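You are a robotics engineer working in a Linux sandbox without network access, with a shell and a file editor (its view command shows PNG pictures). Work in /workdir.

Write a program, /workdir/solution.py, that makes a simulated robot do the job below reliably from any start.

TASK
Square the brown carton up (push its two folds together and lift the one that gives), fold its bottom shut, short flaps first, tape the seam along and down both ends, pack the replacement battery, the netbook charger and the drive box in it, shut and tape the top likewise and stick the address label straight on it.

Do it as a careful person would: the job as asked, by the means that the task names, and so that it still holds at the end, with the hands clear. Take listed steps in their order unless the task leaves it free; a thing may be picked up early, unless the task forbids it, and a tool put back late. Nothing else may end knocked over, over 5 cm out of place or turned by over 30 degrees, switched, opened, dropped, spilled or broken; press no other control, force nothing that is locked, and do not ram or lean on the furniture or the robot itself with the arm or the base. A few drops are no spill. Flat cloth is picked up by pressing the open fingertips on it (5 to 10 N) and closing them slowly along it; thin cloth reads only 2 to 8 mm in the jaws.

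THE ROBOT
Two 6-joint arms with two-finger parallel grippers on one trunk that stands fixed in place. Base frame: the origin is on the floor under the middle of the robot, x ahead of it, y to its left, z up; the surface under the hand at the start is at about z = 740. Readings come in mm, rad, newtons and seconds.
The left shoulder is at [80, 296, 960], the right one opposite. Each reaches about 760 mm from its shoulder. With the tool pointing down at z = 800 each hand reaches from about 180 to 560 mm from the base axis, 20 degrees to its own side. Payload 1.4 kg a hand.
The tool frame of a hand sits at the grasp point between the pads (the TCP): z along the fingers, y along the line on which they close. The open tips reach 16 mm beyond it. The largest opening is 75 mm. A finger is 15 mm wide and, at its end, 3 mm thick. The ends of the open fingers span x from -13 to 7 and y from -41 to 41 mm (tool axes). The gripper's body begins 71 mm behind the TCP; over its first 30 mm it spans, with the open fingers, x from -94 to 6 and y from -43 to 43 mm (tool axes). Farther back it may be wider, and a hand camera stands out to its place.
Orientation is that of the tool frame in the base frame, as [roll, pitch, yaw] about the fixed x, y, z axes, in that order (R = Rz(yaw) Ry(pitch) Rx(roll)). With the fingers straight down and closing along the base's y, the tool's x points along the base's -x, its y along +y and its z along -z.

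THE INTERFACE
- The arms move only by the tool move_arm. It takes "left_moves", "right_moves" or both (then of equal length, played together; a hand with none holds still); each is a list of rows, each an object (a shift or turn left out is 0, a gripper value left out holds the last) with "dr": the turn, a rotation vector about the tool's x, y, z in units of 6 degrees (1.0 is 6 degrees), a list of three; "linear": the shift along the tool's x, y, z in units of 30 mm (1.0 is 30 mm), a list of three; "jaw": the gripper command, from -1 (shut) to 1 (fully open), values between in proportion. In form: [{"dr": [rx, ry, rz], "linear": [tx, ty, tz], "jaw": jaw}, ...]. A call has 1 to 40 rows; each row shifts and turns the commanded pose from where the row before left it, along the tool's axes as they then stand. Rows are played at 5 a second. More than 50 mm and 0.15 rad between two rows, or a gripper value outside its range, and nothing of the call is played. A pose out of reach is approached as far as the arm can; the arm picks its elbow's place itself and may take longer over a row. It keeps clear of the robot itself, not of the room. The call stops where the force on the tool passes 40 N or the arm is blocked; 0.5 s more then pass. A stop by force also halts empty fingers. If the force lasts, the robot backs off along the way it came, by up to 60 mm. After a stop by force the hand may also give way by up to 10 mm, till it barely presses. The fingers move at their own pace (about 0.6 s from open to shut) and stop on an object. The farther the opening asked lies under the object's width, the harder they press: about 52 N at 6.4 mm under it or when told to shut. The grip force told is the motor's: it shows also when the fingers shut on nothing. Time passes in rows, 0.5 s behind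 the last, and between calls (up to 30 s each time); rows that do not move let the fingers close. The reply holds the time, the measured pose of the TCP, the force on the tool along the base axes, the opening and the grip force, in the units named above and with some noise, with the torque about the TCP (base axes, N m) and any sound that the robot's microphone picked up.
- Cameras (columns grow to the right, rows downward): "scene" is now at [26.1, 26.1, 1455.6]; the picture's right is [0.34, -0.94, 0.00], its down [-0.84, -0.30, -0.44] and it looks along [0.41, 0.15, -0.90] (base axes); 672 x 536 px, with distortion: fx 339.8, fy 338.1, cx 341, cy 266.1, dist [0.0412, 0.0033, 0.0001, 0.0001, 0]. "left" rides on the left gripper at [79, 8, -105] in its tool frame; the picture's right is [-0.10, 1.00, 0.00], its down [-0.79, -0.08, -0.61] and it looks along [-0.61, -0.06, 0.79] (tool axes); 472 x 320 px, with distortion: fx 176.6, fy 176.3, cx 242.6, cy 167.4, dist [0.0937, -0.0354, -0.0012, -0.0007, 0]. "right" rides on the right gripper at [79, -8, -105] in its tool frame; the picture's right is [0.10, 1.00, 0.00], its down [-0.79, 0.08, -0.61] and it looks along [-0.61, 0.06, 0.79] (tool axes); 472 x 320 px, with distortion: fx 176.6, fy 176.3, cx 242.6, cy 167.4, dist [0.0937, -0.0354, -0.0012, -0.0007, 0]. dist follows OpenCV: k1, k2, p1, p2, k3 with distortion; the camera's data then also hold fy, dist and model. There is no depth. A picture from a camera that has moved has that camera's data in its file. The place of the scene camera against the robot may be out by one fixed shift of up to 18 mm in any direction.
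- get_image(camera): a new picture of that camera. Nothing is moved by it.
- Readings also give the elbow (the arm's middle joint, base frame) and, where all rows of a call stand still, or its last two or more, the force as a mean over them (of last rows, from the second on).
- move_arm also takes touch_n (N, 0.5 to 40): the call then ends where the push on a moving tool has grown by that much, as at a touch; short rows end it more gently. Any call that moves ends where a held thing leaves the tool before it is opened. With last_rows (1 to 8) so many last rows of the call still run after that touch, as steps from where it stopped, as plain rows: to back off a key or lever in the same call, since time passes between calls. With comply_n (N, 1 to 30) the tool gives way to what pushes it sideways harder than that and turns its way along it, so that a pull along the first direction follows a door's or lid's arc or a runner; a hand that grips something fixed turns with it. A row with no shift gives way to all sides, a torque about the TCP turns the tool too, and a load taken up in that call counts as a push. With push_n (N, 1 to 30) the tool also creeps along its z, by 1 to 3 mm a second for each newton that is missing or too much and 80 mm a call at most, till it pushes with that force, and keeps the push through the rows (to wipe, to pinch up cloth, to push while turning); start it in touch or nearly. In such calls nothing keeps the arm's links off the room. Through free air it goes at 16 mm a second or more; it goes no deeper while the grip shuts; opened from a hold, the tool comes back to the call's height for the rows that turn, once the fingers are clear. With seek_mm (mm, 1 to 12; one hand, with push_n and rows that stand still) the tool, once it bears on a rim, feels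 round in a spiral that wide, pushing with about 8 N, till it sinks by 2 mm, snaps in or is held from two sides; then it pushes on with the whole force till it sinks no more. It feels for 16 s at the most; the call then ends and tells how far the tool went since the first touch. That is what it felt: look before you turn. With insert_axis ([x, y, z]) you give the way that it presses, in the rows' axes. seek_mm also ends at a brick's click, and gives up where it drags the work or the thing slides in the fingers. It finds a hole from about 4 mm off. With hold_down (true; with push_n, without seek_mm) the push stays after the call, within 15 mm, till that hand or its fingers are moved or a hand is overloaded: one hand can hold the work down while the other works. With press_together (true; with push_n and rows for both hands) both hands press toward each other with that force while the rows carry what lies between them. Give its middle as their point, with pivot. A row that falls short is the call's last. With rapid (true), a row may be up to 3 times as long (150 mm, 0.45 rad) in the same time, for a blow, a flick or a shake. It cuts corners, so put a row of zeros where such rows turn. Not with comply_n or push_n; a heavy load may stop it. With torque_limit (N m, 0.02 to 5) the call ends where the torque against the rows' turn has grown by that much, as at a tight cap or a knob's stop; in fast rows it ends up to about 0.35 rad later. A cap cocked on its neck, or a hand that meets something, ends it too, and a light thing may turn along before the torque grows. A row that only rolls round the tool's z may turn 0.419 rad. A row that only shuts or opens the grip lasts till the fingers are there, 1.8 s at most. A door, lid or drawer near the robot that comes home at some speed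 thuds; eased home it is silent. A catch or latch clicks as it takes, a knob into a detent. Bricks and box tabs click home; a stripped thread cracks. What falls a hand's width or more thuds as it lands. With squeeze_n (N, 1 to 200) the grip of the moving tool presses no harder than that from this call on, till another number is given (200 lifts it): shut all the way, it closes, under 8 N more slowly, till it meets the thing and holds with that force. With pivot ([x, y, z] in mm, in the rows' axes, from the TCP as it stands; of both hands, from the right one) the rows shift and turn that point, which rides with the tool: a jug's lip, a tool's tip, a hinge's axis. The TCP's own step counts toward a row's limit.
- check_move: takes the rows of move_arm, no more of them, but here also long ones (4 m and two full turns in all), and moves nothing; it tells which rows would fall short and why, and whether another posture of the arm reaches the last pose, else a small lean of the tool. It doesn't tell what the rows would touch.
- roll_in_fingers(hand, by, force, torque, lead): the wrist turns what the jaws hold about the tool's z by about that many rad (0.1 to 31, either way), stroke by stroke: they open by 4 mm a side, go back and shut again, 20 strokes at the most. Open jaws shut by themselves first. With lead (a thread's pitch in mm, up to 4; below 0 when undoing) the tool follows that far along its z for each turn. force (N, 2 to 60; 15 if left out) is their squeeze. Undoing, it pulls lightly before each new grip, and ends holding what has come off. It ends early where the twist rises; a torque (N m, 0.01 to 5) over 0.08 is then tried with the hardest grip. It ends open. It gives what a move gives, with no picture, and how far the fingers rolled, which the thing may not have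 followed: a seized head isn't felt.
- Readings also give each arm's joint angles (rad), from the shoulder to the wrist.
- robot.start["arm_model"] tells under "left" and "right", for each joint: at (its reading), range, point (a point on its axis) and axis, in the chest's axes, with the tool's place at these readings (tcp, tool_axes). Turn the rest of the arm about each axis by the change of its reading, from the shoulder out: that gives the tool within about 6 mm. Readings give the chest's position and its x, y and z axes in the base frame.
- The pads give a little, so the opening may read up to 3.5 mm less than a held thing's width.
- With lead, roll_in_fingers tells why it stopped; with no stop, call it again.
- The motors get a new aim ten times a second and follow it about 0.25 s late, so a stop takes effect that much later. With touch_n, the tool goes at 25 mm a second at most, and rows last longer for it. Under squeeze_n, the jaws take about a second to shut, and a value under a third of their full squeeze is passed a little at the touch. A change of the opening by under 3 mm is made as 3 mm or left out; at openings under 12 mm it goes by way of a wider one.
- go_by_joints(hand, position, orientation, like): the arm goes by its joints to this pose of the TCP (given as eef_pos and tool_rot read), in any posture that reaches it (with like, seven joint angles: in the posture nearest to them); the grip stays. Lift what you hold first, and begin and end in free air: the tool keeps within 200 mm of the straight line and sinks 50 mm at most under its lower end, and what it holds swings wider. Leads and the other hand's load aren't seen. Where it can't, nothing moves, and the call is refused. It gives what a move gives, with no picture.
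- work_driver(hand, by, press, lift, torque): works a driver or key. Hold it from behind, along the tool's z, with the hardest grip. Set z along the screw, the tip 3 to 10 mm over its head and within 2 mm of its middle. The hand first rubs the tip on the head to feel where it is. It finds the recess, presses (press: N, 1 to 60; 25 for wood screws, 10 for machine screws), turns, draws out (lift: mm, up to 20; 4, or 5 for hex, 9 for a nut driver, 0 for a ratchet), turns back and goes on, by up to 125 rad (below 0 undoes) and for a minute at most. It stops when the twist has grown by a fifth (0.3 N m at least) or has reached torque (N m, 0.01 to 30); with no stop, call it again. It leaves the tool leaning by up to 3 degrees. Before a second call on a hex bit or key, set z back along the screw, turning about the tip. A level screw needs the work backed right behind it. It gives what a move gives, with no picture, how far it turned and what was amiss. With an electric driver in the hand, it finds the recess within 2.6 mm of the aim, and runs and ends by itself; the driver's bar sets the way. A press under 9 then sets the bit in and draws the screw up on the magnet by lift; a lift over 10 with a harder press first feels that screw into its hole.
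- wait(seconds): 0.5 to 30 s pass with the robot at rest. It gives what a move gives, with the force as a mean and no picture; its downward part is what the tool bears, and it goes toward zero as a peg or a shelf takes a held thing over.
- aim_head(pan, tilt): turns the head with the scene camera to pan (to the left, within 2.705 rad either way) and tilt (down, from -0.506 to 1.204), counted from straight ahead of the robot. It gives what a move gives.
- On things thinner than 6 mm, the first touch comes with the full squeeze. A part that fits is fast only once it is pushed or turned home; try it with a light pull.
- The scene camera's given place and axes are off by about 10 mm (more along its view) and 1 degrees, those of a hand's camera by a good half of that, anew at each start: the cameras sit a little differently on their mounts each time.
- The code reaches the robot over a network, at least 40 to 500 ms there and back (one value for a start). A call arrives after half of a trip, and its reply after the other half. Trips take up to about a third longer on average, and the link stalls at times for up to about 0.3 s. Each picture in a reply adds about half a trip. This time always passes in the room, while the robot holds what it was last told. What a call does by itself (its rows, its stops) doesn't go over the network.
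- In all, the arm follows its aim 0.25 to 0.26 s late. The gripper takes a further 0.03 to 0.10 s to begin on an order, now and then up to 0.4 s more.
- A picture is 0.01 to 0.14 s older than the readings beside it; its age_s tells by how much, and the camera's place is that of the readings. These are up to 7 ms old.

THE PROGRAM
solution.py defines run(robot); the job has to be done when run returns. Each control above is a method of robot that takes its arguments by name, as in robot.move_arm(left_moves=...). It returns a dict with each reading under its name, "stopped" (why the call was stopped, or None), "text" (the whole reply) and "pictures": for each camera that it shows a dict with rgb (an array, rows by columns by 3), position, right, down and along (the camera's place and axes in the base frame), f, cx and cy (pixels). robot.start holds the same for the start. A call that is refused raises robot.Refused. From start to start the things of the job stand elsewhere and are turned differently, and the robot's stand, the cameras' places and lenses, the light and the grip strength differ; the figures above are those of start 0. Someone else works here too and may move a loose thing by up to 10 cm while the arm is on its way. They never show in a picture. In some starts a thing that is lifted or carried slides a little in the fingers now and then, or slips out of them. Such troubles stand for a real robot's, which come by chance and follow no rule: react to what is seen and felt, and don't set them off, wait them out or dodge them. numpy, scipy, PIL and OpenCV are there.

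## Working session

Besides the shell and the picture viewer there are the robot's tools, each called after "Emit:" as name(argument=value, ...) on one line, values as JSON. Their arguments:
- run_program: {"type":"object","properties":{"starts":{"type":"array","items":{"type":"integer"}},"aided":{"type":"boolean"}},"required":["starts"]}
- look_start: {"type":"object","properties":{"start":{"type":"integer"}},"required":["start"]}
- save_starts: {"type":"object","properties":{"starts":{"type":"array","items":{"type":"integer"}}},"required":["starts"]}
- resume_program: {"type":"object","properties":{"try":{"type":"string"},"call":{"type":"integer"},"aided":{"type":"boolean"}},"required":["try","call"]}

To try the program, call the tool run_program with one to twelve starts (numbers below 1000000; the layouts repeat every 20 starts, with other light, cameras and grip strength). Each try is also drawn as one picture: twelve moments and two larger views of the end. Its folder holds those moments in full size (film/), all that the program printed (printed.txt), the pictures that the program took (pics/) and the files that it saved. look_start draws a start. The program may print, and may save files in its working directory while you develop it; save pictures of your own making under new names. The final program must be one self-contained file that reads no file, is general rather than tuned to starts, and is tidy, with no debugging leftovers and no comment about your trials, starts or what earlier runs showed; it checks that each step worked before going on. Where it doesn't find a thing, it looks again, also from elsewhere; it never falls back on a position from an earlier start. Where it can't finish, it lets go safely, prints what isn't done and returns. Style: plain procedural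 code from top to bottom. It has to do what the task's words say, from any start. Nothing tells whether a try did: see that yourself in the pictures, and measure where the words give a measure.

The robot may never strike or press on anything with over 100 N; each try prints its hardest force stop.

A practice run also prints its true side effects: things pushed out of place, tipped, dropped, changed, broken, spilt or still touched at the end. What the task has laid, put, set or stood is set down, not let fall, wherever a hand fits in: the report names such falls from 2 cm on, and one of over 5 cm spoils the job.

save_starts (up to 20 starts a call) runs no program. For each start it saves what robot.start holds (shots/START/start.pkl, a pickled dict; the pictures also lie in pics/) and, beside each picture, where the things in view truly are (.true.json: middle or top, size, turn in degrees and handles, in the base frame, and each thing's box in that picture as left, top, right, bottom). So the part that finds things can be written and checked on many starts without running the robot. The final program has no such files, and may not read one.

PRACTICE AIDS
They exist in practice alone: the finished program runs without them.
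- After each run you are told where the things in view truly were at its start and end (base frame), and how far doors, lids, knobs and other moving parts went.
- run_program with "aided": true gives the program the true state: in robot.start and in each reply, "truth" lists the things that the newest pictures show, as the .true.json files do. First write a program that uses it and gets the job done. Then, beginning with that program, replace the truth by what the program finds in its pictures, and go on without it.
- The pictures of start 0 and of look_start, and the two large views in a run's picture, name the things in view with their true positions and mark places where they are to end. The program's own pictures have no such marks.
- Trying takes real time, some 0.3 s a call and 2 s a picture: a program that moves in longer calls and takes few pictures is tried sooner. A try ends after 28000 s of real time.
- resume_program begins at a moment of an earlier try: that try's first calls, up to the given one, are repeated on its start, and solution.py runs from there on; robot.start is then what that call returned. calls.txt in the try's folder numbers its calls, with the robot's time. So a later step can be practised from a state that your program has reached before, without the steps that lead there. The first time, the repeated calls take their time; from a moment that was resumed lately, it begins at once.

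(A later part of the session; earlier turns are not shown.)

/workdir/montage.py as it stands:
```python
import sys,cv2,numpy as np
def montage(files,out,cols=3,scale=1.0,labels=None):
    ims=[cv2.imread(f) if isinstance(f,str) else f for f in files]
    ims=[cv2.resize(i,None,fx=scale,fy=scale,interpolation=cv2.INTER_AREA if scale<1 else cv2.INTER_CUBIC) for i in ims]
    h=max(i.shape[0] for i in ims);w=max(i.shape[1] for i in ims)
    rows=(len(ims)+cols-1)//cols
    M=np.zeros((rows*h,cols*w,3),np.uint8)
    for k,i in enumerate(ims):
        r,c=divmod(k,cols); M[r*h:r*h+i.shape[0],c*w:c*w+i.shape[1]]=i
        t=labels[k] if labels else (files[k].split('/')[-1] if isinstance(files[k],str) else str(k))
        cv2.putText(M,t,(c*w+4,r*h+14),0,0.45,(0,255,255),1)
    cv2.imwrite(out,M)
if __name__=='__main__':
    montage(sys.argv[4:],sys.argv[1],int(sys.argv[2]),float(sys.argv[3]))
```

Emit:
run_program(starts=[0,1,2,4,5,6,8,9,11,12,13,17], aided=true)

```text
start 0: the program ran to its end; ended at 139 s after 65 calls; force stops 0; side effects: none; picture: runs/044_start0/film.png
truly, at the start (base frame, mm): brown carton middle [264.0, 34.0, 742.0], turned -82.0 degrees; replacement battery middle [210.0, 329.0, 749.0], turned 90.0 degrees; brown carton inside top [225.0, 28.0, 813.0], turned -82.0 degrees; netbook charger middle [510.0, 138.0, 754.0], turned -58.0 degrees; drive box middle [352.0, 397.0, 751.0], turned 164.0 degrees; address label middle [607.0, -85.0, 815.0], turned -101.0 degrees; brown carton back wall middle [284.0, -105.0, 751.0], turned to 178.0 degrees (shut 90.0, open 0.0); brown carton back top flap middle [364.0, -93.0, 751.0], turned to 0.0 degrees (shut 90.0, open 0.0); brown carton back bottom flap middle [203.0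, -116.0, 751.0], turned to 0.0 degrees (shut 90.0, open 0.0); brown carton left wall middle [259.0, 74.0, 748.0], turned to 2.0 degrees (shut 90.0, open 0.0); brown carton front top flap middle [345.0, 45.0, 742.0], turned to 0.0 degrees (shut 90.0, open 0.0); brown carton front bottom flap middle [184.0, 22.0, 742.0], turned to 0.0 degrees (shut 90.0, open 0.0); brown carton left top flap middle [335.0, 85.0, 748.0], turned to 0.0 degrees (shut 90.0, open 0.0); brown carton left bottom flap middle [182.0, 63.0, 748.0], turned to 0.0 degrees (shut 90.0, open 0.0); red tape gun middle [401.0, -272.0, 769.0], turned 11.0 degrees; carton leaflet middle [701.0, 211.0, 873.0], turned -87.0 degrees
truly, at the end (base frame, mm): replacement battery middle [210.0, 329.0, 749.0], turned 90.0 degrees; brown carton inside top [225.0, 28.0, 813.0], turned -82.0 degrees; netbook charger middle [510.0, 138.0, 754.0], turned -58.0 degrees; drive box middle [352.0, 397.0, 751.0], turned 164.0 degrees; address label middle [607.0, -85.0, 815.0], turned -101.0 degrees; folded blue t-shirt middle [313.0, -630.0, 771.0], turned -89.0 degrees; folded grey t-shirt middle [305.0, -638.0, 750.0], turned -91.0 degrees
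truly, parts that move: brown carton back wall turns from 90 (shut) to 0 (open) degrees: 178 at the start, 178 to 178 on the way, 178 at the end; brown carton back top flap turns from 90 (shut) to 0 (open) degrees: 0 at the start, 0 to 0 on the way, 0 at the end; brown carton back bottom flap turns from 90 (shut) to 0 (open) degrees: 0 at the start, 0 to 0 on the way, 0 at the end; brown carton left wall turns from 90 (shut) to 0 (open) degrees: 2 at the start, 2 to 2 on the way, 2 at the end; brown carton front top flap turns from 90 (shut) to 0 (open) degrees: 0 at the start, 0 to 0 on the way, 0 at the end; brown carton front bottom flap turns from 90 (shut) to 0 (open) degrees: 0 at the start, 0 to 0 on the way, 0 at the end; brown carton left top flap turns from 90 (shut) to 0 (open) degrees: 0 at the start, 0 to 0 on the way, 0 at the end; brown carton left bottom flap turns from 90 (shut) to 0 (open) degrees: 0 at the start, 0 to 0 on the way, 0 at the end

start 1: the program ran to its end; ended at 133 s after 65 calls; force stops 0; side effects: none; picture: runs/044_start1/film.png
truly, at the start (base frame, mm): brown carton middle [499.0, 41.0, 742.0], turned -82.0 degrees; replacement battery middle [592.0, 375.0, 749.0], turned 123.0 degrees; brown carton inside top [459.0, 36.0, 813.0], turned -82.0 degrees; netbook charger middle [398.0, 332.0, 754.0], turned -49.0 degrees; drive box middle [472.0, 218.0, 751.0], turned -6.0 degrees; address label middle [715.0, -131.0, 815.0], turned -69.0 degrees; brown carton back bottom flap middle [437.0, -108.0, 751.0], turned to 0.0 degrees (shut 90.0, open 0.0); brown carton front bottom flap middle [418.0, 31.0, 742.0], turned to 0.0 degrees (shut 90.0, open 0.0); brown carton left bottom flap middle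 [417.0, 71.0, 748.0], turned to 0.0 degrees (shut 90.0, open 0.0); brown carton back wall middle [517.0, -97.0, 751.0], turned to 178.0 degrees (shut 90.0, open 0.0); brown carton left wall middle [493.0, 81.0, 748.0], turned to 2.0 degrees (shut 90.0, open 0.0); brown carton back top flap middle [598.0, -87.0, 751.0], turned to 0.0 degrees (shut 90.0, open 0.0); brown carton front top flap middle [579.0, 52.0, 742.0], turned to 0.0 degrees (shut 90.0, open 0.0); brown carton left top flap middle [570.0, 91.0, 748.0], turned to 0.0 degrees (shut 90.0, open 0.0)
truly, at the end (base frame, mm): brown carton middle [499.0, 41.0, 742.0], turned -82.0 degrees; replacement battery middle [592.0, 375.0, 749.0], turned 123.0 degrees; brown carton inside top [459.0, 36.0, 813.0], turned -82.0 degrees; netbook charger middle [398.0, 332.0, 754.0], turned -49.0 degrees; drive box middle [472.0, 218.0, 751.0], turned -6.0 degrees; address label middle [715.0, -131.0, 815.0], turned -69.0 degrees; folded blue t-shirt middle [463.0, -630.0, 771.0], turned -89.0 degrees; folded grey t-shirt middle [455.0, -638.0, 750.0], turned -91.0 degrees
truly, parts that move: brown carton back bottom flap turns from 90 (shut) to 0 (open) degrees: 0 at the start, 0 to 0 on the way, 0 at the end; brown carton front bottom flap turns from 90 (shut) to 0 (open) degrees: 0 at the start, 0 to 0 on the way, 0 at the end; brown carton left bottom flap turns from 90 (shut) to 0 (open) degrees: 0 at the start, 0 to 0 on the way, 0 at the end; brown carton back wall turns from 90 (shut) to 0 (open) degrees: 178 at the start, 178 to 178 on the way, 178 at the end; brown carton left wall turns from 90 (shut) to 0 (open) degrees: 2 at the start, 2 to 2 on the way, 2 at the end; brown carton back top flap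 turns from 90 (shut) to 0 (open) degrees: 0 at the start, 0 to 0 on the way, 0 at the end; brown carton front top flap turns from 90 (shut) to 0 (open) degrees: 0 at the start, 0 to 0 on the way, 0 at the end; brown carton left top flap turns from 90 (shut) to 0 (open) degrees: 0 at the start, 0 to 0 on the way, 0 at the end

start 2: the program ran to its end; ended at 161 s after 67 calls; force stops 0; side effects: none; picture: runs/044_start2/film.png
truly, at the start (base frame, mm): brown carton middle [312.0, -74.0, 742.0], turned -90.0 degrees; replacement battery middle [327.0, 268.0, 749.0], turned -34.0 degrees; brown carton inside top [272.0, -74.0, 813.0], turned -90.0 degrees; netbook charger middle [259.0, 147.0, 754.0], turned 160.0 degrees; drive box middle [487.0, 159.0, 751.0], turned 113.0 degrees; address label middle [514.0, -215.0, 815.0], turned -71.0 degrees; brown carton left wall middle [311.0, -33.0, 748.0], turned to 2.0 degrees (shut 90.0, open 0.0); brown carton front top flap middle [393.0, -73.0, 742.0], turned to 0.0 degrees (shut 90.0, open 0.0); brown carton back wall middle [313.0, -213.0, 751.0], turned to 178.0 degrees (shut 90.0, open 0.0); brown carton left top flap middle [389.0, -33.0, 748.0], turned to 0.0 degrees (shut 90.0, open 0.0); brown carton front bottom flap middle [230.0, -74.0, 742.0], turned to 0.0 degrees (shut 90.0, open 0.0); brown carton left bottom flap middle [234.0, -34.0, 748.0], turned to 0.0 degrees (shut 90.0, open 0.0); brown carton back top flap middle [394.0, -213.0, 751.0], turned to 0.0 degrees (shut 90.0, open 0.0); brown carton back bottom flap middle [231.0, -214.0, 751.0], turned to 0.0 degrees (shut 90.0, open 0.0); label feeder middle [539.0, -207.0, 777.0], turned -71.0 degrees; carton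 leaflet middle [708.0, 96.0, 873.0], turned -90.0 degrees
truly, at the end (base frame, mm): brown carton middle [312.0, -74.0, 742.0], turned -90.0 degrees; replacement battery middle [327.0, 268.0, 749.0], turned -34.0 degrees; brown carton inside top [272.0, -74.0, 813.0], turned -90.0 degrees; netbook charger middle [259.0, 147.0, 754.0], turned 160.0 degrees; drive box middle [487.0, 159.0, 751.0], turned 113.0 degrees; address label middle [514.0, -215.0, 815.0], turned -71.0 degrees; folded blue t-shirt middle [313.0, -730.0, 771.0], turned -89.0 degrees; folded grey t-shirt middle [305.0, -738.0, 750.0], turned -91.0 degrees; red tape gun middle [432.0, -443.0, 769.0], turned -7.0 degrees
truly, parts that move: brown carton left wall turns from 90 (shut) to 0 (open) degrees: 2 at the start, 2 to 2 on the way, 2 at the end; brown carton front top flap turns from 90 (shut) to 0 (open) degrees: 0 at the start, 0 to 0 on the way, 0 at the end; brown carton back wall turns from 90 (shut) to 0 (open) degrees: 178 at the start, 178 to 178 on the way, 178 at the end; brown carton left top flap turns from 90 (shut) to 0 (open) degrees: 0 at the start, 0 to 0 on the way, 0 at the end; brown carton front bottom flap turns from 90 (shut) to 0 (open) degrees: 0 at the start, 0 to 0 on the way, 0 at the end; brown carton left bottom flap turns from 90 (shut) to 0 (open) degrees: 0 at the start, 0 to 0 on the way, 0 at the end; brown carton back top flap turns from 90 (shut) to 0 (open) degrees: 0 at the start, 0 to 0 on the way, 0 at the end; brown carton back bottom flap turns from 90 (shut) to 0 (open) degrees: 0 at the start, 0 to 0 on the way, 0 at the end

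start 4: the program ran to its end; ended at 141 s after 66 calls; force stops 0; side effects: none; picture: runs/044_start4/film.png
truly, at the start (base frame, mm): brown carton middle [258.0, -77.0, 742.0], turned -65.0 degrees; replacement battery middle [287.0, 257.0, 749.0], turned -142.0 degrees; brown carton inside top [222.0, -94.0, 813.0], turned -65.0 degrees; netbook charger middle [301.0, 116.0, 754.0], turned -121.0 degrees; drive box middle [479.0, 121.0, 751.0], turned -20.0 degrees; address label middle [578.0, -246.0, 815.0], turned -94.0 degrees; brown carton left top flap middle [311.0, -7.0, 748.0], turned to 0.0 degrees (shut 90.0, open 0.0); brown carton front top flap middle [331.0, -42.0, 742.0], turned to 0.0 degrees (shut 90.0, open 0.0); brown carton back wall middle [318.0, -203.0, 751.0], turned to 178.0 degrees (shut 90.0, open 0.0); brown carton left wall middle [241.0, -40.0, 748.0], turned to 2.0 degrees (shut 90.0, open 0.0); brown carton back bottom flap middle [244.0, -238.0, 751.0], turned to 0.0 degrees (shut 90.0, open 0.0); brown carton back top flap middle [391.0, -168.0, 751.0], turned to 0.0 degrees (shut 90.0, open 0.0); brown carton front bottom flap middle [184.0, -111.0, 742.0], turned to 0.0 degrees (shut 90.0, open 0.0); brown carton left bottom flap middle [171.0, -74.0, 748.0], turned to 0.0 degrees (shut 90.0, open 0.0); label feeder middle [604.0, -248.0, 777.0], turned -94.0 degrees; carton leaflet middle [709.0, 70.0, 873.0], turned -90.0 degrees
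truly, at the end (base frame, mm): replacement battery middle [287.0, 257.0, 749.0], turned -142.0 degrees; brown carton inside top [222.0, -94.0, 813.0], turned -65.0 degrees; netbook charger middle [301.0, 116.0, 754.0], turned -121.0 degrees; drive box middle [479.0, 121.0, 751.0], turned -20.0 degrees; address label middle [578.0, -246.0, 815.0], turned -94.0 degrees; folded blue t-shirt middle [313.0, -780.0, 771.0], turned -89.0 degrees; red tape gun middle [438.0, -473.0, 769.0], turned -3.0 degrees; folded grey t-shirt middle [305.0, -788.0, 750.0], turned -91.0 degrees
truly, parts that move: brown carton left top flap turns from 90 (shut) to 0 (open) degrees: 0 at the start, 0 to 0 on the way, 0 at the end; brown carton front top flap turns from 90 (shut) to 0 (open) degrees: 0 at the start, 0 to 0 on the way, 0 at the end; brown carton back wall turns from 90 (shut) to 0 (open) degrees: 178 at the start, 178 to 178 on the way, 178 at the end; brown carton left wall turns from 90 (shut) to 0 (open) degrees: 2 at the start, 2 to 2 on the way, 2 at the end; brown carton back bottom flap turns from 90 (shut) to 0 (open) degrees: 0 at the start, 0 to 0 on the way, 0 at the end; brown carton back top flap turns from 90 (shut) to 0 (open) degrees: 0 at the start, 0 to 0 on the way, 0 at the end; brown carton front bottom flap turns from 90 (shut) to 0 (open) degrees: 0 at the start, 0 to 0 on the way, 0 at the end; brown carton left bottom flap turns from 90 (shut) to 0 (open) degrees: 0 at the start, 0 to 0 on the way, 0 at the end

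start 5: the program ran to its end; ended at 144 s after 67 calls; force stops 0; side effects: none; picture: runs/044_start5/film.png
truly, at the start (base frame, mm): brown carton middle [390.0, -6.0, 742.0], turned -105.0 degrees; replacement battery middle [387.0, 358.0, 749.0], turned 150.0 degrees; brown carton inside top [351.0, 4.0, 813.0], turned -105.0 degrees; netbook charger middle [255.0, 175.0, 754.0], turned 107.0 degrees; drive box middle [561.0, 193.0, 751.0], turned 71.0 degrees; address label middle [544.0, -154.0, 815.0], turned -105.0 degrees; brown carton back bottom flap middle [274.0, -120.0, 751.0], turned to 0.0 degrees (shut 90.0, open 0.0); brown carton back wall middle [353.0, -141.0, 751.0], turned to 178.0 degrees (shut 90.0, open 0.0); brown carton front bottom flap middle [311.0, 15.0, 742.0], turned to 0.0 degrees (shut 90.0, open 0.0); brown carton back top flap middle [431.0, -163.0, 751.0], turned to 0.0 degrees (shut 90.0, open 0.0); brown carton left bottom flap middle [325.0, 53.0, 748.0], turned to 0.0 degrees (shut 90.0, open 0.0); brown carton left wall middle [400.0, 32.0, 748.0], turned to 2.0 degrees (shut 90.0, open 0.0); brown carton front top flap middle [468.0, -28.0, 742.0], turned to 0.0 degrees (shut 90.0, open 0.0); brown carton left top flap middle [475.0, 12.0, 748.0], turned to 0.0 degrees (shut 90.0, open 0.0); label feeder middle [569.0, -160.0, 777.0], turned -105.0 degrees; red tape gun middle [469.0, -430.0, 769.0], turned -4.0 degrees
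truly, at the end (base frame, mm): replacement battery middle [387.0, 358.0, 749.0], turned 150.0 degrees; brown carton inside top [351.0, 4.0, 813.0], turned -105.0 degrees; netbook charger middle [255.0, 175.0, 754.0], turned 107.0 degrees; drive box middle [561.0, 193.0, 751.0], turned 71.0 degrees; address label middle [544.0, -154.0, 815.0], turned -105.0 degrees; folded blue t-shirt middle [363.0, -730.0, 771.0], turned -89.0 degrees; folded grey t-shirt middle [355.0, -738.0, 750.0], turned -91.0 degrees
truly, parts that move: brown carton back bottom flap turns from 90 (shut) to 0 (open) degrees: 0 at the start, 0 to 0 on the way, 0 at the end; brown carton back wall turns from 90 (shut) to 0 (open) degrees: 178 at the start, 178 to 178 on the way, 178 at the end; brown carton front bottom flap turns from 90 (shut) to 0 (open) degrees: 0 at the start, 0 to 0 on the way, 0 at the end; brown carton back top flap turns from 90 (shut) to 0 (open) degrees: 0 at the start, 0 to 0 on the way, 0 at the end; brown carton left bottom flap turns from 90 (shut) to 0 (open) degrees: 0 at the start, 0 to 0 on the way, 0 at the end; brown carton left wall turns from 90 (shut) to 0 (open) degrees: 2 at the start, 2 to 2 on the way, 2 at the end; brown carton front top flap turns from 90 (shut) to 0 (open) degrees: 0 at the start, 0 to 0 on the way, 0 at the end; brown carton left top flap turns from 90 (shut) to 0 (open) degrees: 0 at the start, 0 to 0 on the way, 0 at the end

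start 6: the program ran to its end; ended at 152 s after 66 calls; force stops 0; side effects: none; picture: runs/044_start6/film.png
truly, at the start (base frame, mm): brown carton middle [403.0, -139.0, 742.0], turned -86.0 degrees; replacement battery middle [514.0, 214.0, 749.0], turned -147.0 degrees; brown carton inside top [364.0, -142.0, 813.0], turned -86.0 degrees; netbook charger middle [635.0, -60.0, 754.0], turned -18.0 degrees; drive box middle [589.0, 70.0, 751.0], turned 74.0 degrees; address label middle [612.0, -298.0, 815.0], turned -111.0 degrees; brown carton back bottom flap middle [333.0, -285.0, 751.0], turned to 0.0 degrees (shut 90.0, open 0.0); brown carton front bottom flap middle [322.0, -146.0, 742.0], turned to 0.0 degrees (shut 90.0, open 0.0); brown carton back wall middle [414.0, -279.0, 751.0], turned to 178.0 degrees (shut 90.0, open 0.0); brown carton left bottom flap middle [323.0, -105.0, 748.0], turned to 0.0 degrees (shut 90.0, open 0.0); brown carton left wall middle [400.0, -99.0, 748.0], turned to 2.0 degrees (shut 90.0, open 0.0); brown carton back top flap middle [495.0, -272.0, 751.0], turned to 0.0 degrees (shut 90.0, open 0.0); brown carton front top flap middle [484.0, -133.0, 742.0], turned to 0.0 degrees (shut 90.0, open 0.0); brown carton left top flap middle [477.0, -93.0, 748.0], turned to 0.0 degrees (shut 90.0, open 0.0); label feeder middle [636.0, -308.0, 777.0], turned -111.0 degrees; red tape gun middle [488.0, -522.0, 769.0], turned 16.0 degrees
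truly, at the end (base frame, mm): replacement battery middle [514.0, 214.0, 749.0], turned -147.0 degrees; brown carton inside top [364.0, -142.0, 813.0], turned -86.0 degrees; netbook charger middle [635.0, -60.0, 754.0], turned -18.0 degrees; drive box middle [589.0, 70.0, 751.0], turned 74.0 degrees; address label middle [612.0, -298.0, 815.0], turned -111.0 degrees; red tape gun middle [488.0, -522.0, 769.0], turned 16.0 degrees
truly, parts that move: brown carton back bottom flap turns from 90 (shut) to 0 (open) degrees: 0 at the start, 0 to 0 on the way, 0 at the end; brown carton front bottom flap turns from 90 (shut) to 0 (open) degrees: 0 at the start, 0 to 0 on the way, 0 at the end; brown carton back wall turns from 90 (shut) to 0 (open) degrees: 178 at the start, 178 to 178 on the way, 178 at the end; brown carton left bottom flap turns from 90 (shut) to 0 (open) degrees: 0 at the start, 0 to 0 on the way, 0 at the end; brown carton left wall turns from 90 (shut) to 0 (open) degrees: 2 at the start, 2 to 2 on the way, 2 at the end; brown carton back top flap turns from 90 (shut) to 0 (open) degrees: 0 at the start, 0 to 0 on the way, 0 at the end; brown carton front top flap turns from 90 (shut) to 0 (open) degrees: 0 at the start, 0 to 0 on the way, 0 at the end; brown carton left top flap turns from 90 (shut) to 0 (open) degrees: 0 at the start, 0 to 0 on the way, 0 at the end

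start 8: the program crashed; ended at 16 s after 5 calls; force stops 0; side effects: none; picture: runs/044_start8/film.png
truly, at the start (base frame, mm): replacement battery middle [404.0, 261.0, 749.0], turned 4.0 degrees; brown carton inside top [277.0, -1.0, 813.0], turned -113.0 degrees; netbook charger middle [545.0, 170.0, 754.0], turned 39.0 degrees; drive box middle [316.0, 173.0, 751.0], turned -10.0 degrees; address label middle [574.0, -155.0, 815.0], turned -109.0 degrees; brown carton front bottom flap middle [239.0, 15.0, 742.0], turned to 0.0 degrees (shut 90.0, open 0.0); brown carton back wall middle [258.0, -145.0, 751.0], turned to 178.0 degrees (shut 90.0, open 0.0); brown carton left wall middle [329.0, 20.0, 748.0], turned to 2.0 degrees (shut 90.0, open 0.0); brown carton back bottom flap middle [183.0, -113.0, 751.0], turned to 0.0 degrees (shut 90.0, open 0.0); brown carton left bottom flap middle [258.0, 51.0, 748.0], turned to 0.0 degrees (shut 90.0, open 0.0); brown carton front top flap middle [388.0, -49.0, 742.0], turned to 0.0 degrees (shut 90.0, open 0.0); brown carton left top flap middle [400.0, -11.0, 748.0], turned to 0.0 degrees (shut 90.0, open 0.0); brown carton back top flap middle [332.0, -178.0, 751.0], turned to 0.0 degrees (shut 90.0, open 0.0); label feeder middle [599.0, -163.0, 777.0], turned -109.0 degrees; red tape gun middle [395.0, -389.0, 769.0], turned 19.0 degrees; carton leaflet middle [709.0, 170.0, 873.0], turned -90.0 degrees
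truly, at the end (base frame, mm): replacement battery middle [404.0, 261.0, 749.0], turned 4.0 degrees; brown carton inside top [277.0, -1.0, 813.0], turned -113.0 degrees; netbook charger middle [545.0, 170.0, 754.0], turned 39.0 degrees; drive box middle [316.0, 173.0, 751.0], turned -10.0 degrees; address label middle [574.0, -155.0, 815.0], turned -109.0 degrees; folded blue t-shirt middle [313.0, -680.0, 771.0], turned -89.0 degrees; folded grey t-shirt middle [305.0, -688.0, 750.0], turned -91.0 degrees
truly, parts that move: brown carton front bottom flap turns from 90 (shut) to 0 (open) degrees: 0 at the start, 0 to 0 on the way, 0 at the end; brown carton back wall turns from 90 (shut) to 0 (open) degrees: 178 at the start, 178 to 178 on the way, 178 at the end; brown carton left wall turns from 90 (shut) to 0 (open) degrees: 2 at the start, 2 to 2 on the way, 2 at the end; brown carton back bottom flap turns from 90 (shut) to 0 (open) degrees: 0 at the start, 0 to 0 on the way, 0 at the end; brown carton left bottom flap turns from 90 (shut) to 0 (open) degrees: 0 at the start, 0 to 0 on the way, 0 at the end; brown carton front top flap turns from 90 (shut) to 0 (open) degrees: 0 at the start, 0 to 0 on the way, 0 at the end; brown carton left top flap turns from 90 (shut) to 0 (open) degrees: 0 at the start, 0 to 0 on the way, 0 at the end; brown carton back top flap turns from 90 (shut) to 0 (open) degrees: 0 at the start, 0 to 0 on the way, 0 at the end
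Traceback (most recent call last):
  File "solution.py", line 554, in run
    c,u,w=frame(); P+=[c+u*a+w*b+Z*745 for a in (-110,250) for b in (-110,110)]
          ~~~~~^^
  File "solution.py", line 499, in frame
    c=DBG.T['brown carton']; a=np.radians(c['yaw'])
      ~~~~~^^^^^^^^^^^^^^^^
KeyError: 'brown carton'

start 9: the program ran to its end; ended at 123 s after 65 calls; force stops 0; side effects: none; picture: runs/044_start9/film.png
truly, at the start (base frame, mm): brown carton middle [289.0, -14.0, 742.0], turned -73.0 degrees; replacement battery middle [461.0, 287.0, 749.0], turned 60.0 degrees; brown carton inside top [251.0, -25.0, 813.0], turned -73.0 degrees; netbook charger middle [324.0, 166.0, 754.0], turned -153.0 degrees; drive box middle [512.0, -49.0, 751.0], turned 77.0 degrees; address label middle [616.0, -285.0, 815.0], turned -80.0 degrees; brown carton back wall middle [331.0, -147.0, 751.0], turned to 178.0 degrees (shut 90.0, open 0.0); brown carton back bottom flap middle [253.0, -171.0, 751.0], turned to 0.0 degrees (shut 90.0, open 0.0); brown carton left top flap middle [351.0, 48.0, 748.0], turned to 0.0 degrees (shut 90.0, open 0.0); brown carton back top flap middle [408.0, -123.0, 751.0], turned to 0.0 degrees (shut 90.0, open 0.0); brown carton left wall middle [277.0, 25.0, 748.0], turned to 2.0 degrees (shut 90.0, open 0.0); brown carton front top flap middle [366.0, 11.0, 742.0], turned to 0.0 degrees (shut 90.0, open 0.0); brown carton front bottom flap middle [211.0, -38.0, 742.0], turned to 0.0 degrees (shut 90.0, open 0.0); brown carton left bottom flap middle [203.0, 2.0, 748.0], turned to 0.0 degrees (shut 90.0, open 0.0); label feeder middle [641.0, -280.0, 777.0], turned -80.0 degrees; red tape gun middle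 [494.0, -459.0, 769.0], turned 4.0 degrees
truly, at the end (base frame, mm): replacement battery middle [461.0, 287.0, 749.0], turned 60.0 degrees; brown carton inside top [251.0, -25.0, 813.0], turned -73.0 degrees; netbook charger middle [324.0, 166.0, 754.0], turned -153.0 degrees; drive box middle [512.0, -49.0, 751.0], turned 77.0 degrees; address label middle [616.0, -285.0, 815.0], turned -80.0 degrees; folded blue t-shirt middle [363.0, -780.0, 771.0], turned -89.0 degrees; folded grey t-shirt middle [355.0, -788.0, 750.0], turned -91.0 degrees
truly, parts that move: brown carton back wall turns from 90 (shut) to 0 (open) degrees: 178 at the start, 178 to 178 on the way, 178 at the end; brown carton back bottom flap turns from 90 (shut) to 0 (open) degrees: 0 at the start, 0 to 0 on the way, 0 at the end; brown carton left top flap turns from 90 (shut) to 0 (open) degrees: 0 at the start, 0 to 0 on the way, 0 at the end; brown carton back top flap turns from 90 (shut) to 0 (open) degrees: 0 at the start, 0 to 0 on the way, 0 at the end; brown carton left wall turns from 90 (shut) to 0 (open) degrees: 2 at the start, 2 to 2 on the way, 2 at the end; brown carton front top flap turns from 90 (shut) to 0 (open) degrees: 0 at the start, 0 to 0 on the way, 0 at the end; brown carton front bottom flap turns from 90 (shut) to 0 (open) degrees: 0 at the start, 0 to 0 on the way, 0 at the end; brown carton left bottom flap turns from 90 (shut) to 0 (open) degrees: 0 at the start, 0 to 0 on the way, 0 at the end

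start 11: the program ran to its end; ended at 127 s after 66 calls; force stops 0; side effects: none; picture: runs/044_start11/film.png
truly, at the start (base frame, mm): brown carton middle [479.0, -156.0, 742.0], turned -94.0 degrees; replacement battery middle [404.0, 262.0, 749.0], turned -84.0 degrees; brown carton inside top [440.0, -153.0, 813.0], turned -94.0 degrees; netbook charger middle [456.0, 55.0, 754.0], turned -30.0 degrees; drive box middle [546.0, 187.0, 751.0], turned 164.0 degrees; address label middle [663.0, -297.0, 815.0], turned -96.0 degrees; brown carton back bottom flap middle [389.0, -290.0, 751.0], turned to 0.0 degrees (shut 90.0, open 0.0); brown carton front bottom flap middle [398.0, -150.0, 742.0], turned to 0.0 degrees (shut 90.0, open 0.0); brown carton left bottom flap middle [404.0, -111.0, 748.0], turned to 0.0 degrees (shut 90.0, open 0.0); brown carton back wall middle [470.0, -295.0, 751.0], turned to 178.0 degrees (shut 90.0, open 0.0); brown carton left wall middle [482.0, -116.0, 748.0], turned to 2.0 degrees (shut 90.0, open 0.0); brown carton back top flap middle [551.0, -300.0, 751.0], turned to 0.0 degrees (shut 90.0, open 0.0); brown carton front top flap middle [560.0, -161.0, 742.0], turned to 0.0 degrees (shut 90.0, open 0.0); brown carton left top flap middle [559.0, -120.0, 748.0], turned to 0.0 degrees (shut 90.0, open 0.0); red tape gun middle [517.0, -503.0, 769.0], turned 7.0 degrees; label feeder middle [689.0, -300.0, 777.0], turned -96.0 degrees
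truly, at the end (base frame, mm): brown carton middle [479.0, -156.0, 742.0], turned -94.0 degrees; replacement battery middle [404.0, 262.0, 749.0], turned -84.0 degrees; brown carton inside top [440.0, -153.0, 813.0], turned -94.0 degrees; netbook charger middle [456.0, 55.0, 754.0], turned -30.0 degrees; drive box middle [546.0, 187.0, 751.0], turned 164.0 degrees; address label middle [663.0, -297.0, 815.0], turned -96.0 degrees
truly, parts that move: brown carton back bottom flap turns from 90 (shut) to 0 (open) degrees: 0 at the start, 0 to 0 on the way, 0 at the end; brown carton front bottom flap turns from 90 (shut) to 0 (open) degrees: 0 at the start, 0 to 0 on the way, 0 at the end; brown carton left bottom flap turns from 90 (shut) to 0 (open) degrees: 0 at the start, 0 to 0 on the way, 0 at the end; brown carton back wall turns from 90 (shut) to 0 (open) degrees: 178 at the start, 178 to 178 on the way, 178 at the end; brown carton left wall turns from 90 (shut) to 0 (open) degrees: 2 at the start, 2 to 2 on the way, 2 at the end; brown carton back top flap turns from 90 (shut) to 0 (open) degrees: 0 at the start, 0 to 0 on the way, 0 at the end; brown carton front top flap turns from 90 (shut) to 0 (open) degrees: 0 at the start, 0 to 0 on the way, 0 at the end; brown carton left top flap turns from 90 (shut) to 0 (open) degrees: 0 at the start, 0 to 0 on the way, 0 at the end

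start 12: the program ran to its end; ended at 132 s after 65 calls; force stops 0; side effects: none; picture: runs/044_start12/film.png
truly, at the start (base frame, mm): brown carton middle [286.0, 38.0, 742.0], turned -103.0 degrees; replacement battery middle [292.0, 344.0, 749.0], turned 177.0 degrees; brown carton inside top [248.0, 46.0, 813.0], turned -103.0 degrees; netbook charger middle [341.0, 240.0, 754.0], turned -108.0 degrees; drive box middle [503.0, 83.0, 751.0], turned 93.0 degrees; address label middle [524.0, -120.0, 815.0], turned -107.0 degrees; brown carton back wall middle [256.0, -99.0, 751.0], turned to 178.0 degrees (shut 90.0, open 0.0); brown carton back top flap middle [335.0, -117.0, 751.0], turned to 0.0 degrees (shut 90.0, open 0.0); brown carton back bottom flap middle [176.0, -81.0, 751.0], turned to 0.0 degrees (shut 90.0, open 0.0); brown carton left wall middle [295.0, 77.0, 748.0], turned to 2.0 degrees (shut 90.0, open 0.0); brown carton front top flap middle [366.0, 20.0, 742.0], turned to 0.0 degrees (shut 90.0, open 0.0); brown carton front bottom flap middle [207.0, 55.0, 742.0], turned to 0.0 degrees (shut 90.0, open 0.0); brown carton left top flap middle [371.0, 60.0, 748.0], turned to 0.0 degrees (shut 90.0, open 0.0); brown carton left bottom flap middle [220.0, 94.0, 748.0], turned to 0.0 degrees (shut 90.0, open 0.0); label feeder middle [549.0, -128.0, 777.0], turned -107.0 degrees; red tape gun middle [364.0, -343.0, 769.0], turned -2.0 degrees
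truly, at the end (base frame, mm): replacement battery middle [292.0, 344.0, 749.0], turned 177.0 degrees; brown carton inside top [248.0, 46.0, 813.0], turned -103.0 degrees; netbook charger middle [341.0, 240.0, 754.0], turned -108.0 degrees; drive box middle [503.0, 83.0, 751.0], turned 93.0 degrees; address label middle [524.0, -120.0, 815.0], turned -107.0 degrees; folded blue t-shirt middle [313.0, -630.0, 771.0], turned -89.0 degrees; folded grey t-shirt middle [305.0, -638.0, 750.0], turned -91.0 degrees
truly, parts that move: brown carton back wall turns from 90 (shut) to 0 (open) degrees: 178 at the start, 178 to 178 on the way, 178 at the end; brown carton back top flap turns from 90 (shut) to 0 (open) degrees: 0 at the start, 0 to 0 on the way, 0 at the end; brown carton back bottom flap turns from 90 (shut) to 0 (open) degrees: 0 at the start, 0 to 0 on the way, 0 at the end; brown carton left wall turns from 90 (shut) to 0 (open) degrees: 2 at the start, 2 to 2 on the way, 2 at the end; brown carton front top flap turns from 90 (shut) to 0 (open) degrees: 0 at the start, 0 to 0 on the way, 0 at the end; brown carton front bottom flap turns from 90 (shut) to 0 (open) degrees: 0 at the start, 0 to 0 on the way, 0 at the end; brown carton left top flap turns from 90 (shut) to 0 (open) degrees: 0 at the start, 0 to 0 on the way, 0 at the end; brown carton left bottom flap turns from 90 (shut) to 0 (open) degrees: 0 at the start, 0 to 0 on the way, 0 at the end

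start 13: the program ran to its end; ended at 138 s after 65 calls; force stops 0; side effects: none; picture: runs/044_start13/film.png
truly, at the start (base frame, mm): brown carton middle [249.0, 105.0, 742.0], turned -74.0 degrees; replacement battery middle [371.0, 323.0, 749.0], turned 168.0 degrees; brown carton inside top [211.0, 94.0, 813.0], turned -74.0 degrees; netbook charger middle [498.0, 48.0, 754.0], turned 109.0 degrees; drive box middle [516.0, 206.0, 751.0], turned 175.0 degrees; address label middle [506.0, -178.0, 815.0], turned -98.0 degrees; brown carton back wall middle [287.0, -30.0, 751.0], turned to 178.0 degrees (shut 90.0, open 0.0); brown carton back bottom flap middle [209.0, -52.0, 751.0], turned to 0.0 degrees (shut 90.0, open 0.0); brown carton back top flap middle [366.0, -8.0, 751.0], turned to 0.0 degrees (shut 90.0, open 0.0); brown carton front bottom flap middle [171.0, 83.0, 742.0], turned to 0.0 degrees (shut 90.0, open 0.0); brown carton left top flap middle [313.0, 165.0, 748.0], turned to 0.0 degrees (shut 90.0, open 0.0); brown carton front top flap middle [328.0, 127.0, 742.0], turned to 0.0 degrees (shut 90.0, open 0.0); brown carton left wall middle [238.0, 143.0, 748.0], turned to 2.0 degrees (shut 90.0, open 0.0); brown carton left bottom flap middle [164.0, 122.0, 748.0], turned to 0.0 degrees (shut 90.0, open 0.0); label feeder middle [531.0, -182.0, 777.0], turned -98.0 degrees; red tape gun middle [460.0, -357.0, 769.0], turned 2.0 degrees
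truly, at the end (base frame, mm): replacement battery middle [371.0, 323.0, 749.0], turned 168.0 degrees; brown carton inside top [211.0, 94.0, 813.0], turned -74.0 degrees; netbook charger middle [498.0, 48.0, 754.0], turned 109.0 degrees; drive box middle [516.0, 206.0, 751.0], turned 175.0 degrees; address label middle [506.0, -178.0, 815.0], turned -98.0 degrees; folded blue t-shirt middle [313.0, -680.0, 771.0], turned -89.0 degrees; folded grey t-shirt middle [305.0, -688.0, 750.0], turned -91.0 degrees
truly, parts that move: brown carton back wall turns from 90 (shut) to 0 (open) degrees: 178 at the start, 178 to 178 on the way, 178 at the end; brown carton back bottom flap turns from 90 (shut) to 0 (open) degrees: 0 at the start, 0 to 0 on the way, 0 at the end; brown carton back top flap turns from 90 (shut) to 0 (open) degrees: 0 at the start, 0 to 0 on the way, 0 at the end; brown carton front bottom flap turns from 90 (shut) to 0 (open) degrees: 0 at the start, 0 to 0 on the way, 0 at the end; brown carton left top flap turns from 90 (shut) to 0 (open) degrees: 0 at the start, 0 to 0 on the way, 0 at the end; brown carton front top flap turns from 90 (shut) to 0 (open) degrees: 0 at the start, 0 to 0 on the way, 0 at the end; brown carton left wall turns from 90 (shut) to 0 (open) degrees: 2 at the start, 2 to 2 on the way, 2 at the end; brown carton left bottom flap turns from 90 (shut) to 0 (open) degrees: 0 at the start, 0 to 0 on the way, 0 at the end

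start 17: the program ran to its end; ended at 133 s after 65 calls; force stops 0; side effects: none; picture: runs/044_start17/film.png
truly, at the start (base frame, mm): brown carton middle [370.0, -80.0, 742.0], turned -90.0 degrees; replacement battery middle [327.0, 221.0, 749.0], turned 169.0 degrees; brown carton inside top [330.0, -80.0, 813.0], turned -90.0 degrees; netbook charger middle [532.0, -115.0, 754.0], turned 102.0 degrees; drive box middle [537.0, 171.0, 751.0], turned 152.0 degrees; address label middle [600.0, -240.0, 815.0], turned -90.0 degrees; brown carton back wall middle [370.0, -220.0, 751.0], turned to 178.0 degrees (shut 90.0, open 0.0); brown carton back bottom flap middle [289.0, -220.0, 751.0], turned to 0.0 degrees (shut 90.0, open 0.0); brown carton back top flap middle [451.0, -220.0, 751.0], turned to 0.0 degrees (shut 90.0, open 0.0); brown carton front bottom flap middle [289.0, -80.0, 742.0], turned to 0.0 degrees (shut 90.0, open 0.0); brown carton left wall middle [370.0, -40.0, 748.0], turned to 2.0 degrees (shut 90.0, open 0.0); brown carton front top flap middle [451.0, -80.0, 742.0], turned to 0.0 degrees (shut 90.0, open 0.0); brown carton left bottom flap middle [293.0, -40.0, 748.0], turned to 0.0 degrees (shut 90.0, open 0.0); brown carton left top flap middle [447.0, -40.0, 748.0], turned to 0.0 degrees (shut 90.0, open 0.0); label feeder middle [626.0, -240.0, 777.0], turned -90.0 degrees; red tape gun middle [414.0, -456.0, 769.0], turned 10.0 degrees
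truly, at the end (base frame, mm): replacement battery middle [327.0, 221.0, 749.0], turned 169.0 degrees; brown carton inside top [330.0, -80.0, 813.0], turned -90.0 degrees; netbook charger middle [532.0, -115.0, 754.0], turned 102.0 degrees; drive box middle [537.0, 171.0, 751.0], turned 152.0 degrees; address label middle [600.0, -240.0, 815.0], turned -90.0 degrees; folded blue t-shirt middle [363.0, -780.0, 771.0], turned -89.0 degrees; red tape gun middle [414.0, -456.0, 769.0], turned 10.0 degrees; folded grey t-shirt middle [355.0, -788.0, 750.0], turned -91.0 degrees
truly, parts that move: brown carton back wall turns from 90 (shut) to 0 (open) degrees: 178 at the start, 178 to 178 on the way, 178 at the end; brown carton back bottom flap turns from 90 (shut) to 0 (open) degrees: 0 at the start, 0 to 0 on the way, 0 at the end; brown carton back top flap turns from 90 (shut) to 0 (open) degrees: 0 at the start, 0 to 0 on the way, 0 at the end; brown carton front bottom flap turns from 90 (shut) to 0 (open) degrees: 0 at the start, 0 to 0 on the way, 0 at the end; brown carton left wall turns from 90 (shut) to 0 (open) degrees: 2 at the start, 2 to 2 on the way, 2 at the end; brown carton front top flap turns from 90 (shut) to 0 (open) degrees: 0 at the start, 0 to 0 on the way, 0 at the end; brown carton left bottom flap turns from 90 (shut) to 0 (open) degrees: 0 at the start, 0 to 0 on the way, 0 at the end; brown carton left top flap turns from 90 (shut) to 0 (open) degrees: 0 at the start, 0 to 0 on the way, 0 at the end
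```

```bash
cd /workdir
python3 montage.py tmp/m.png 3 0.7 $(for s in 0 4 6 8 9 13; do echo runs/044_start$s/scene0.png; done)
```

```text
(no output)
```

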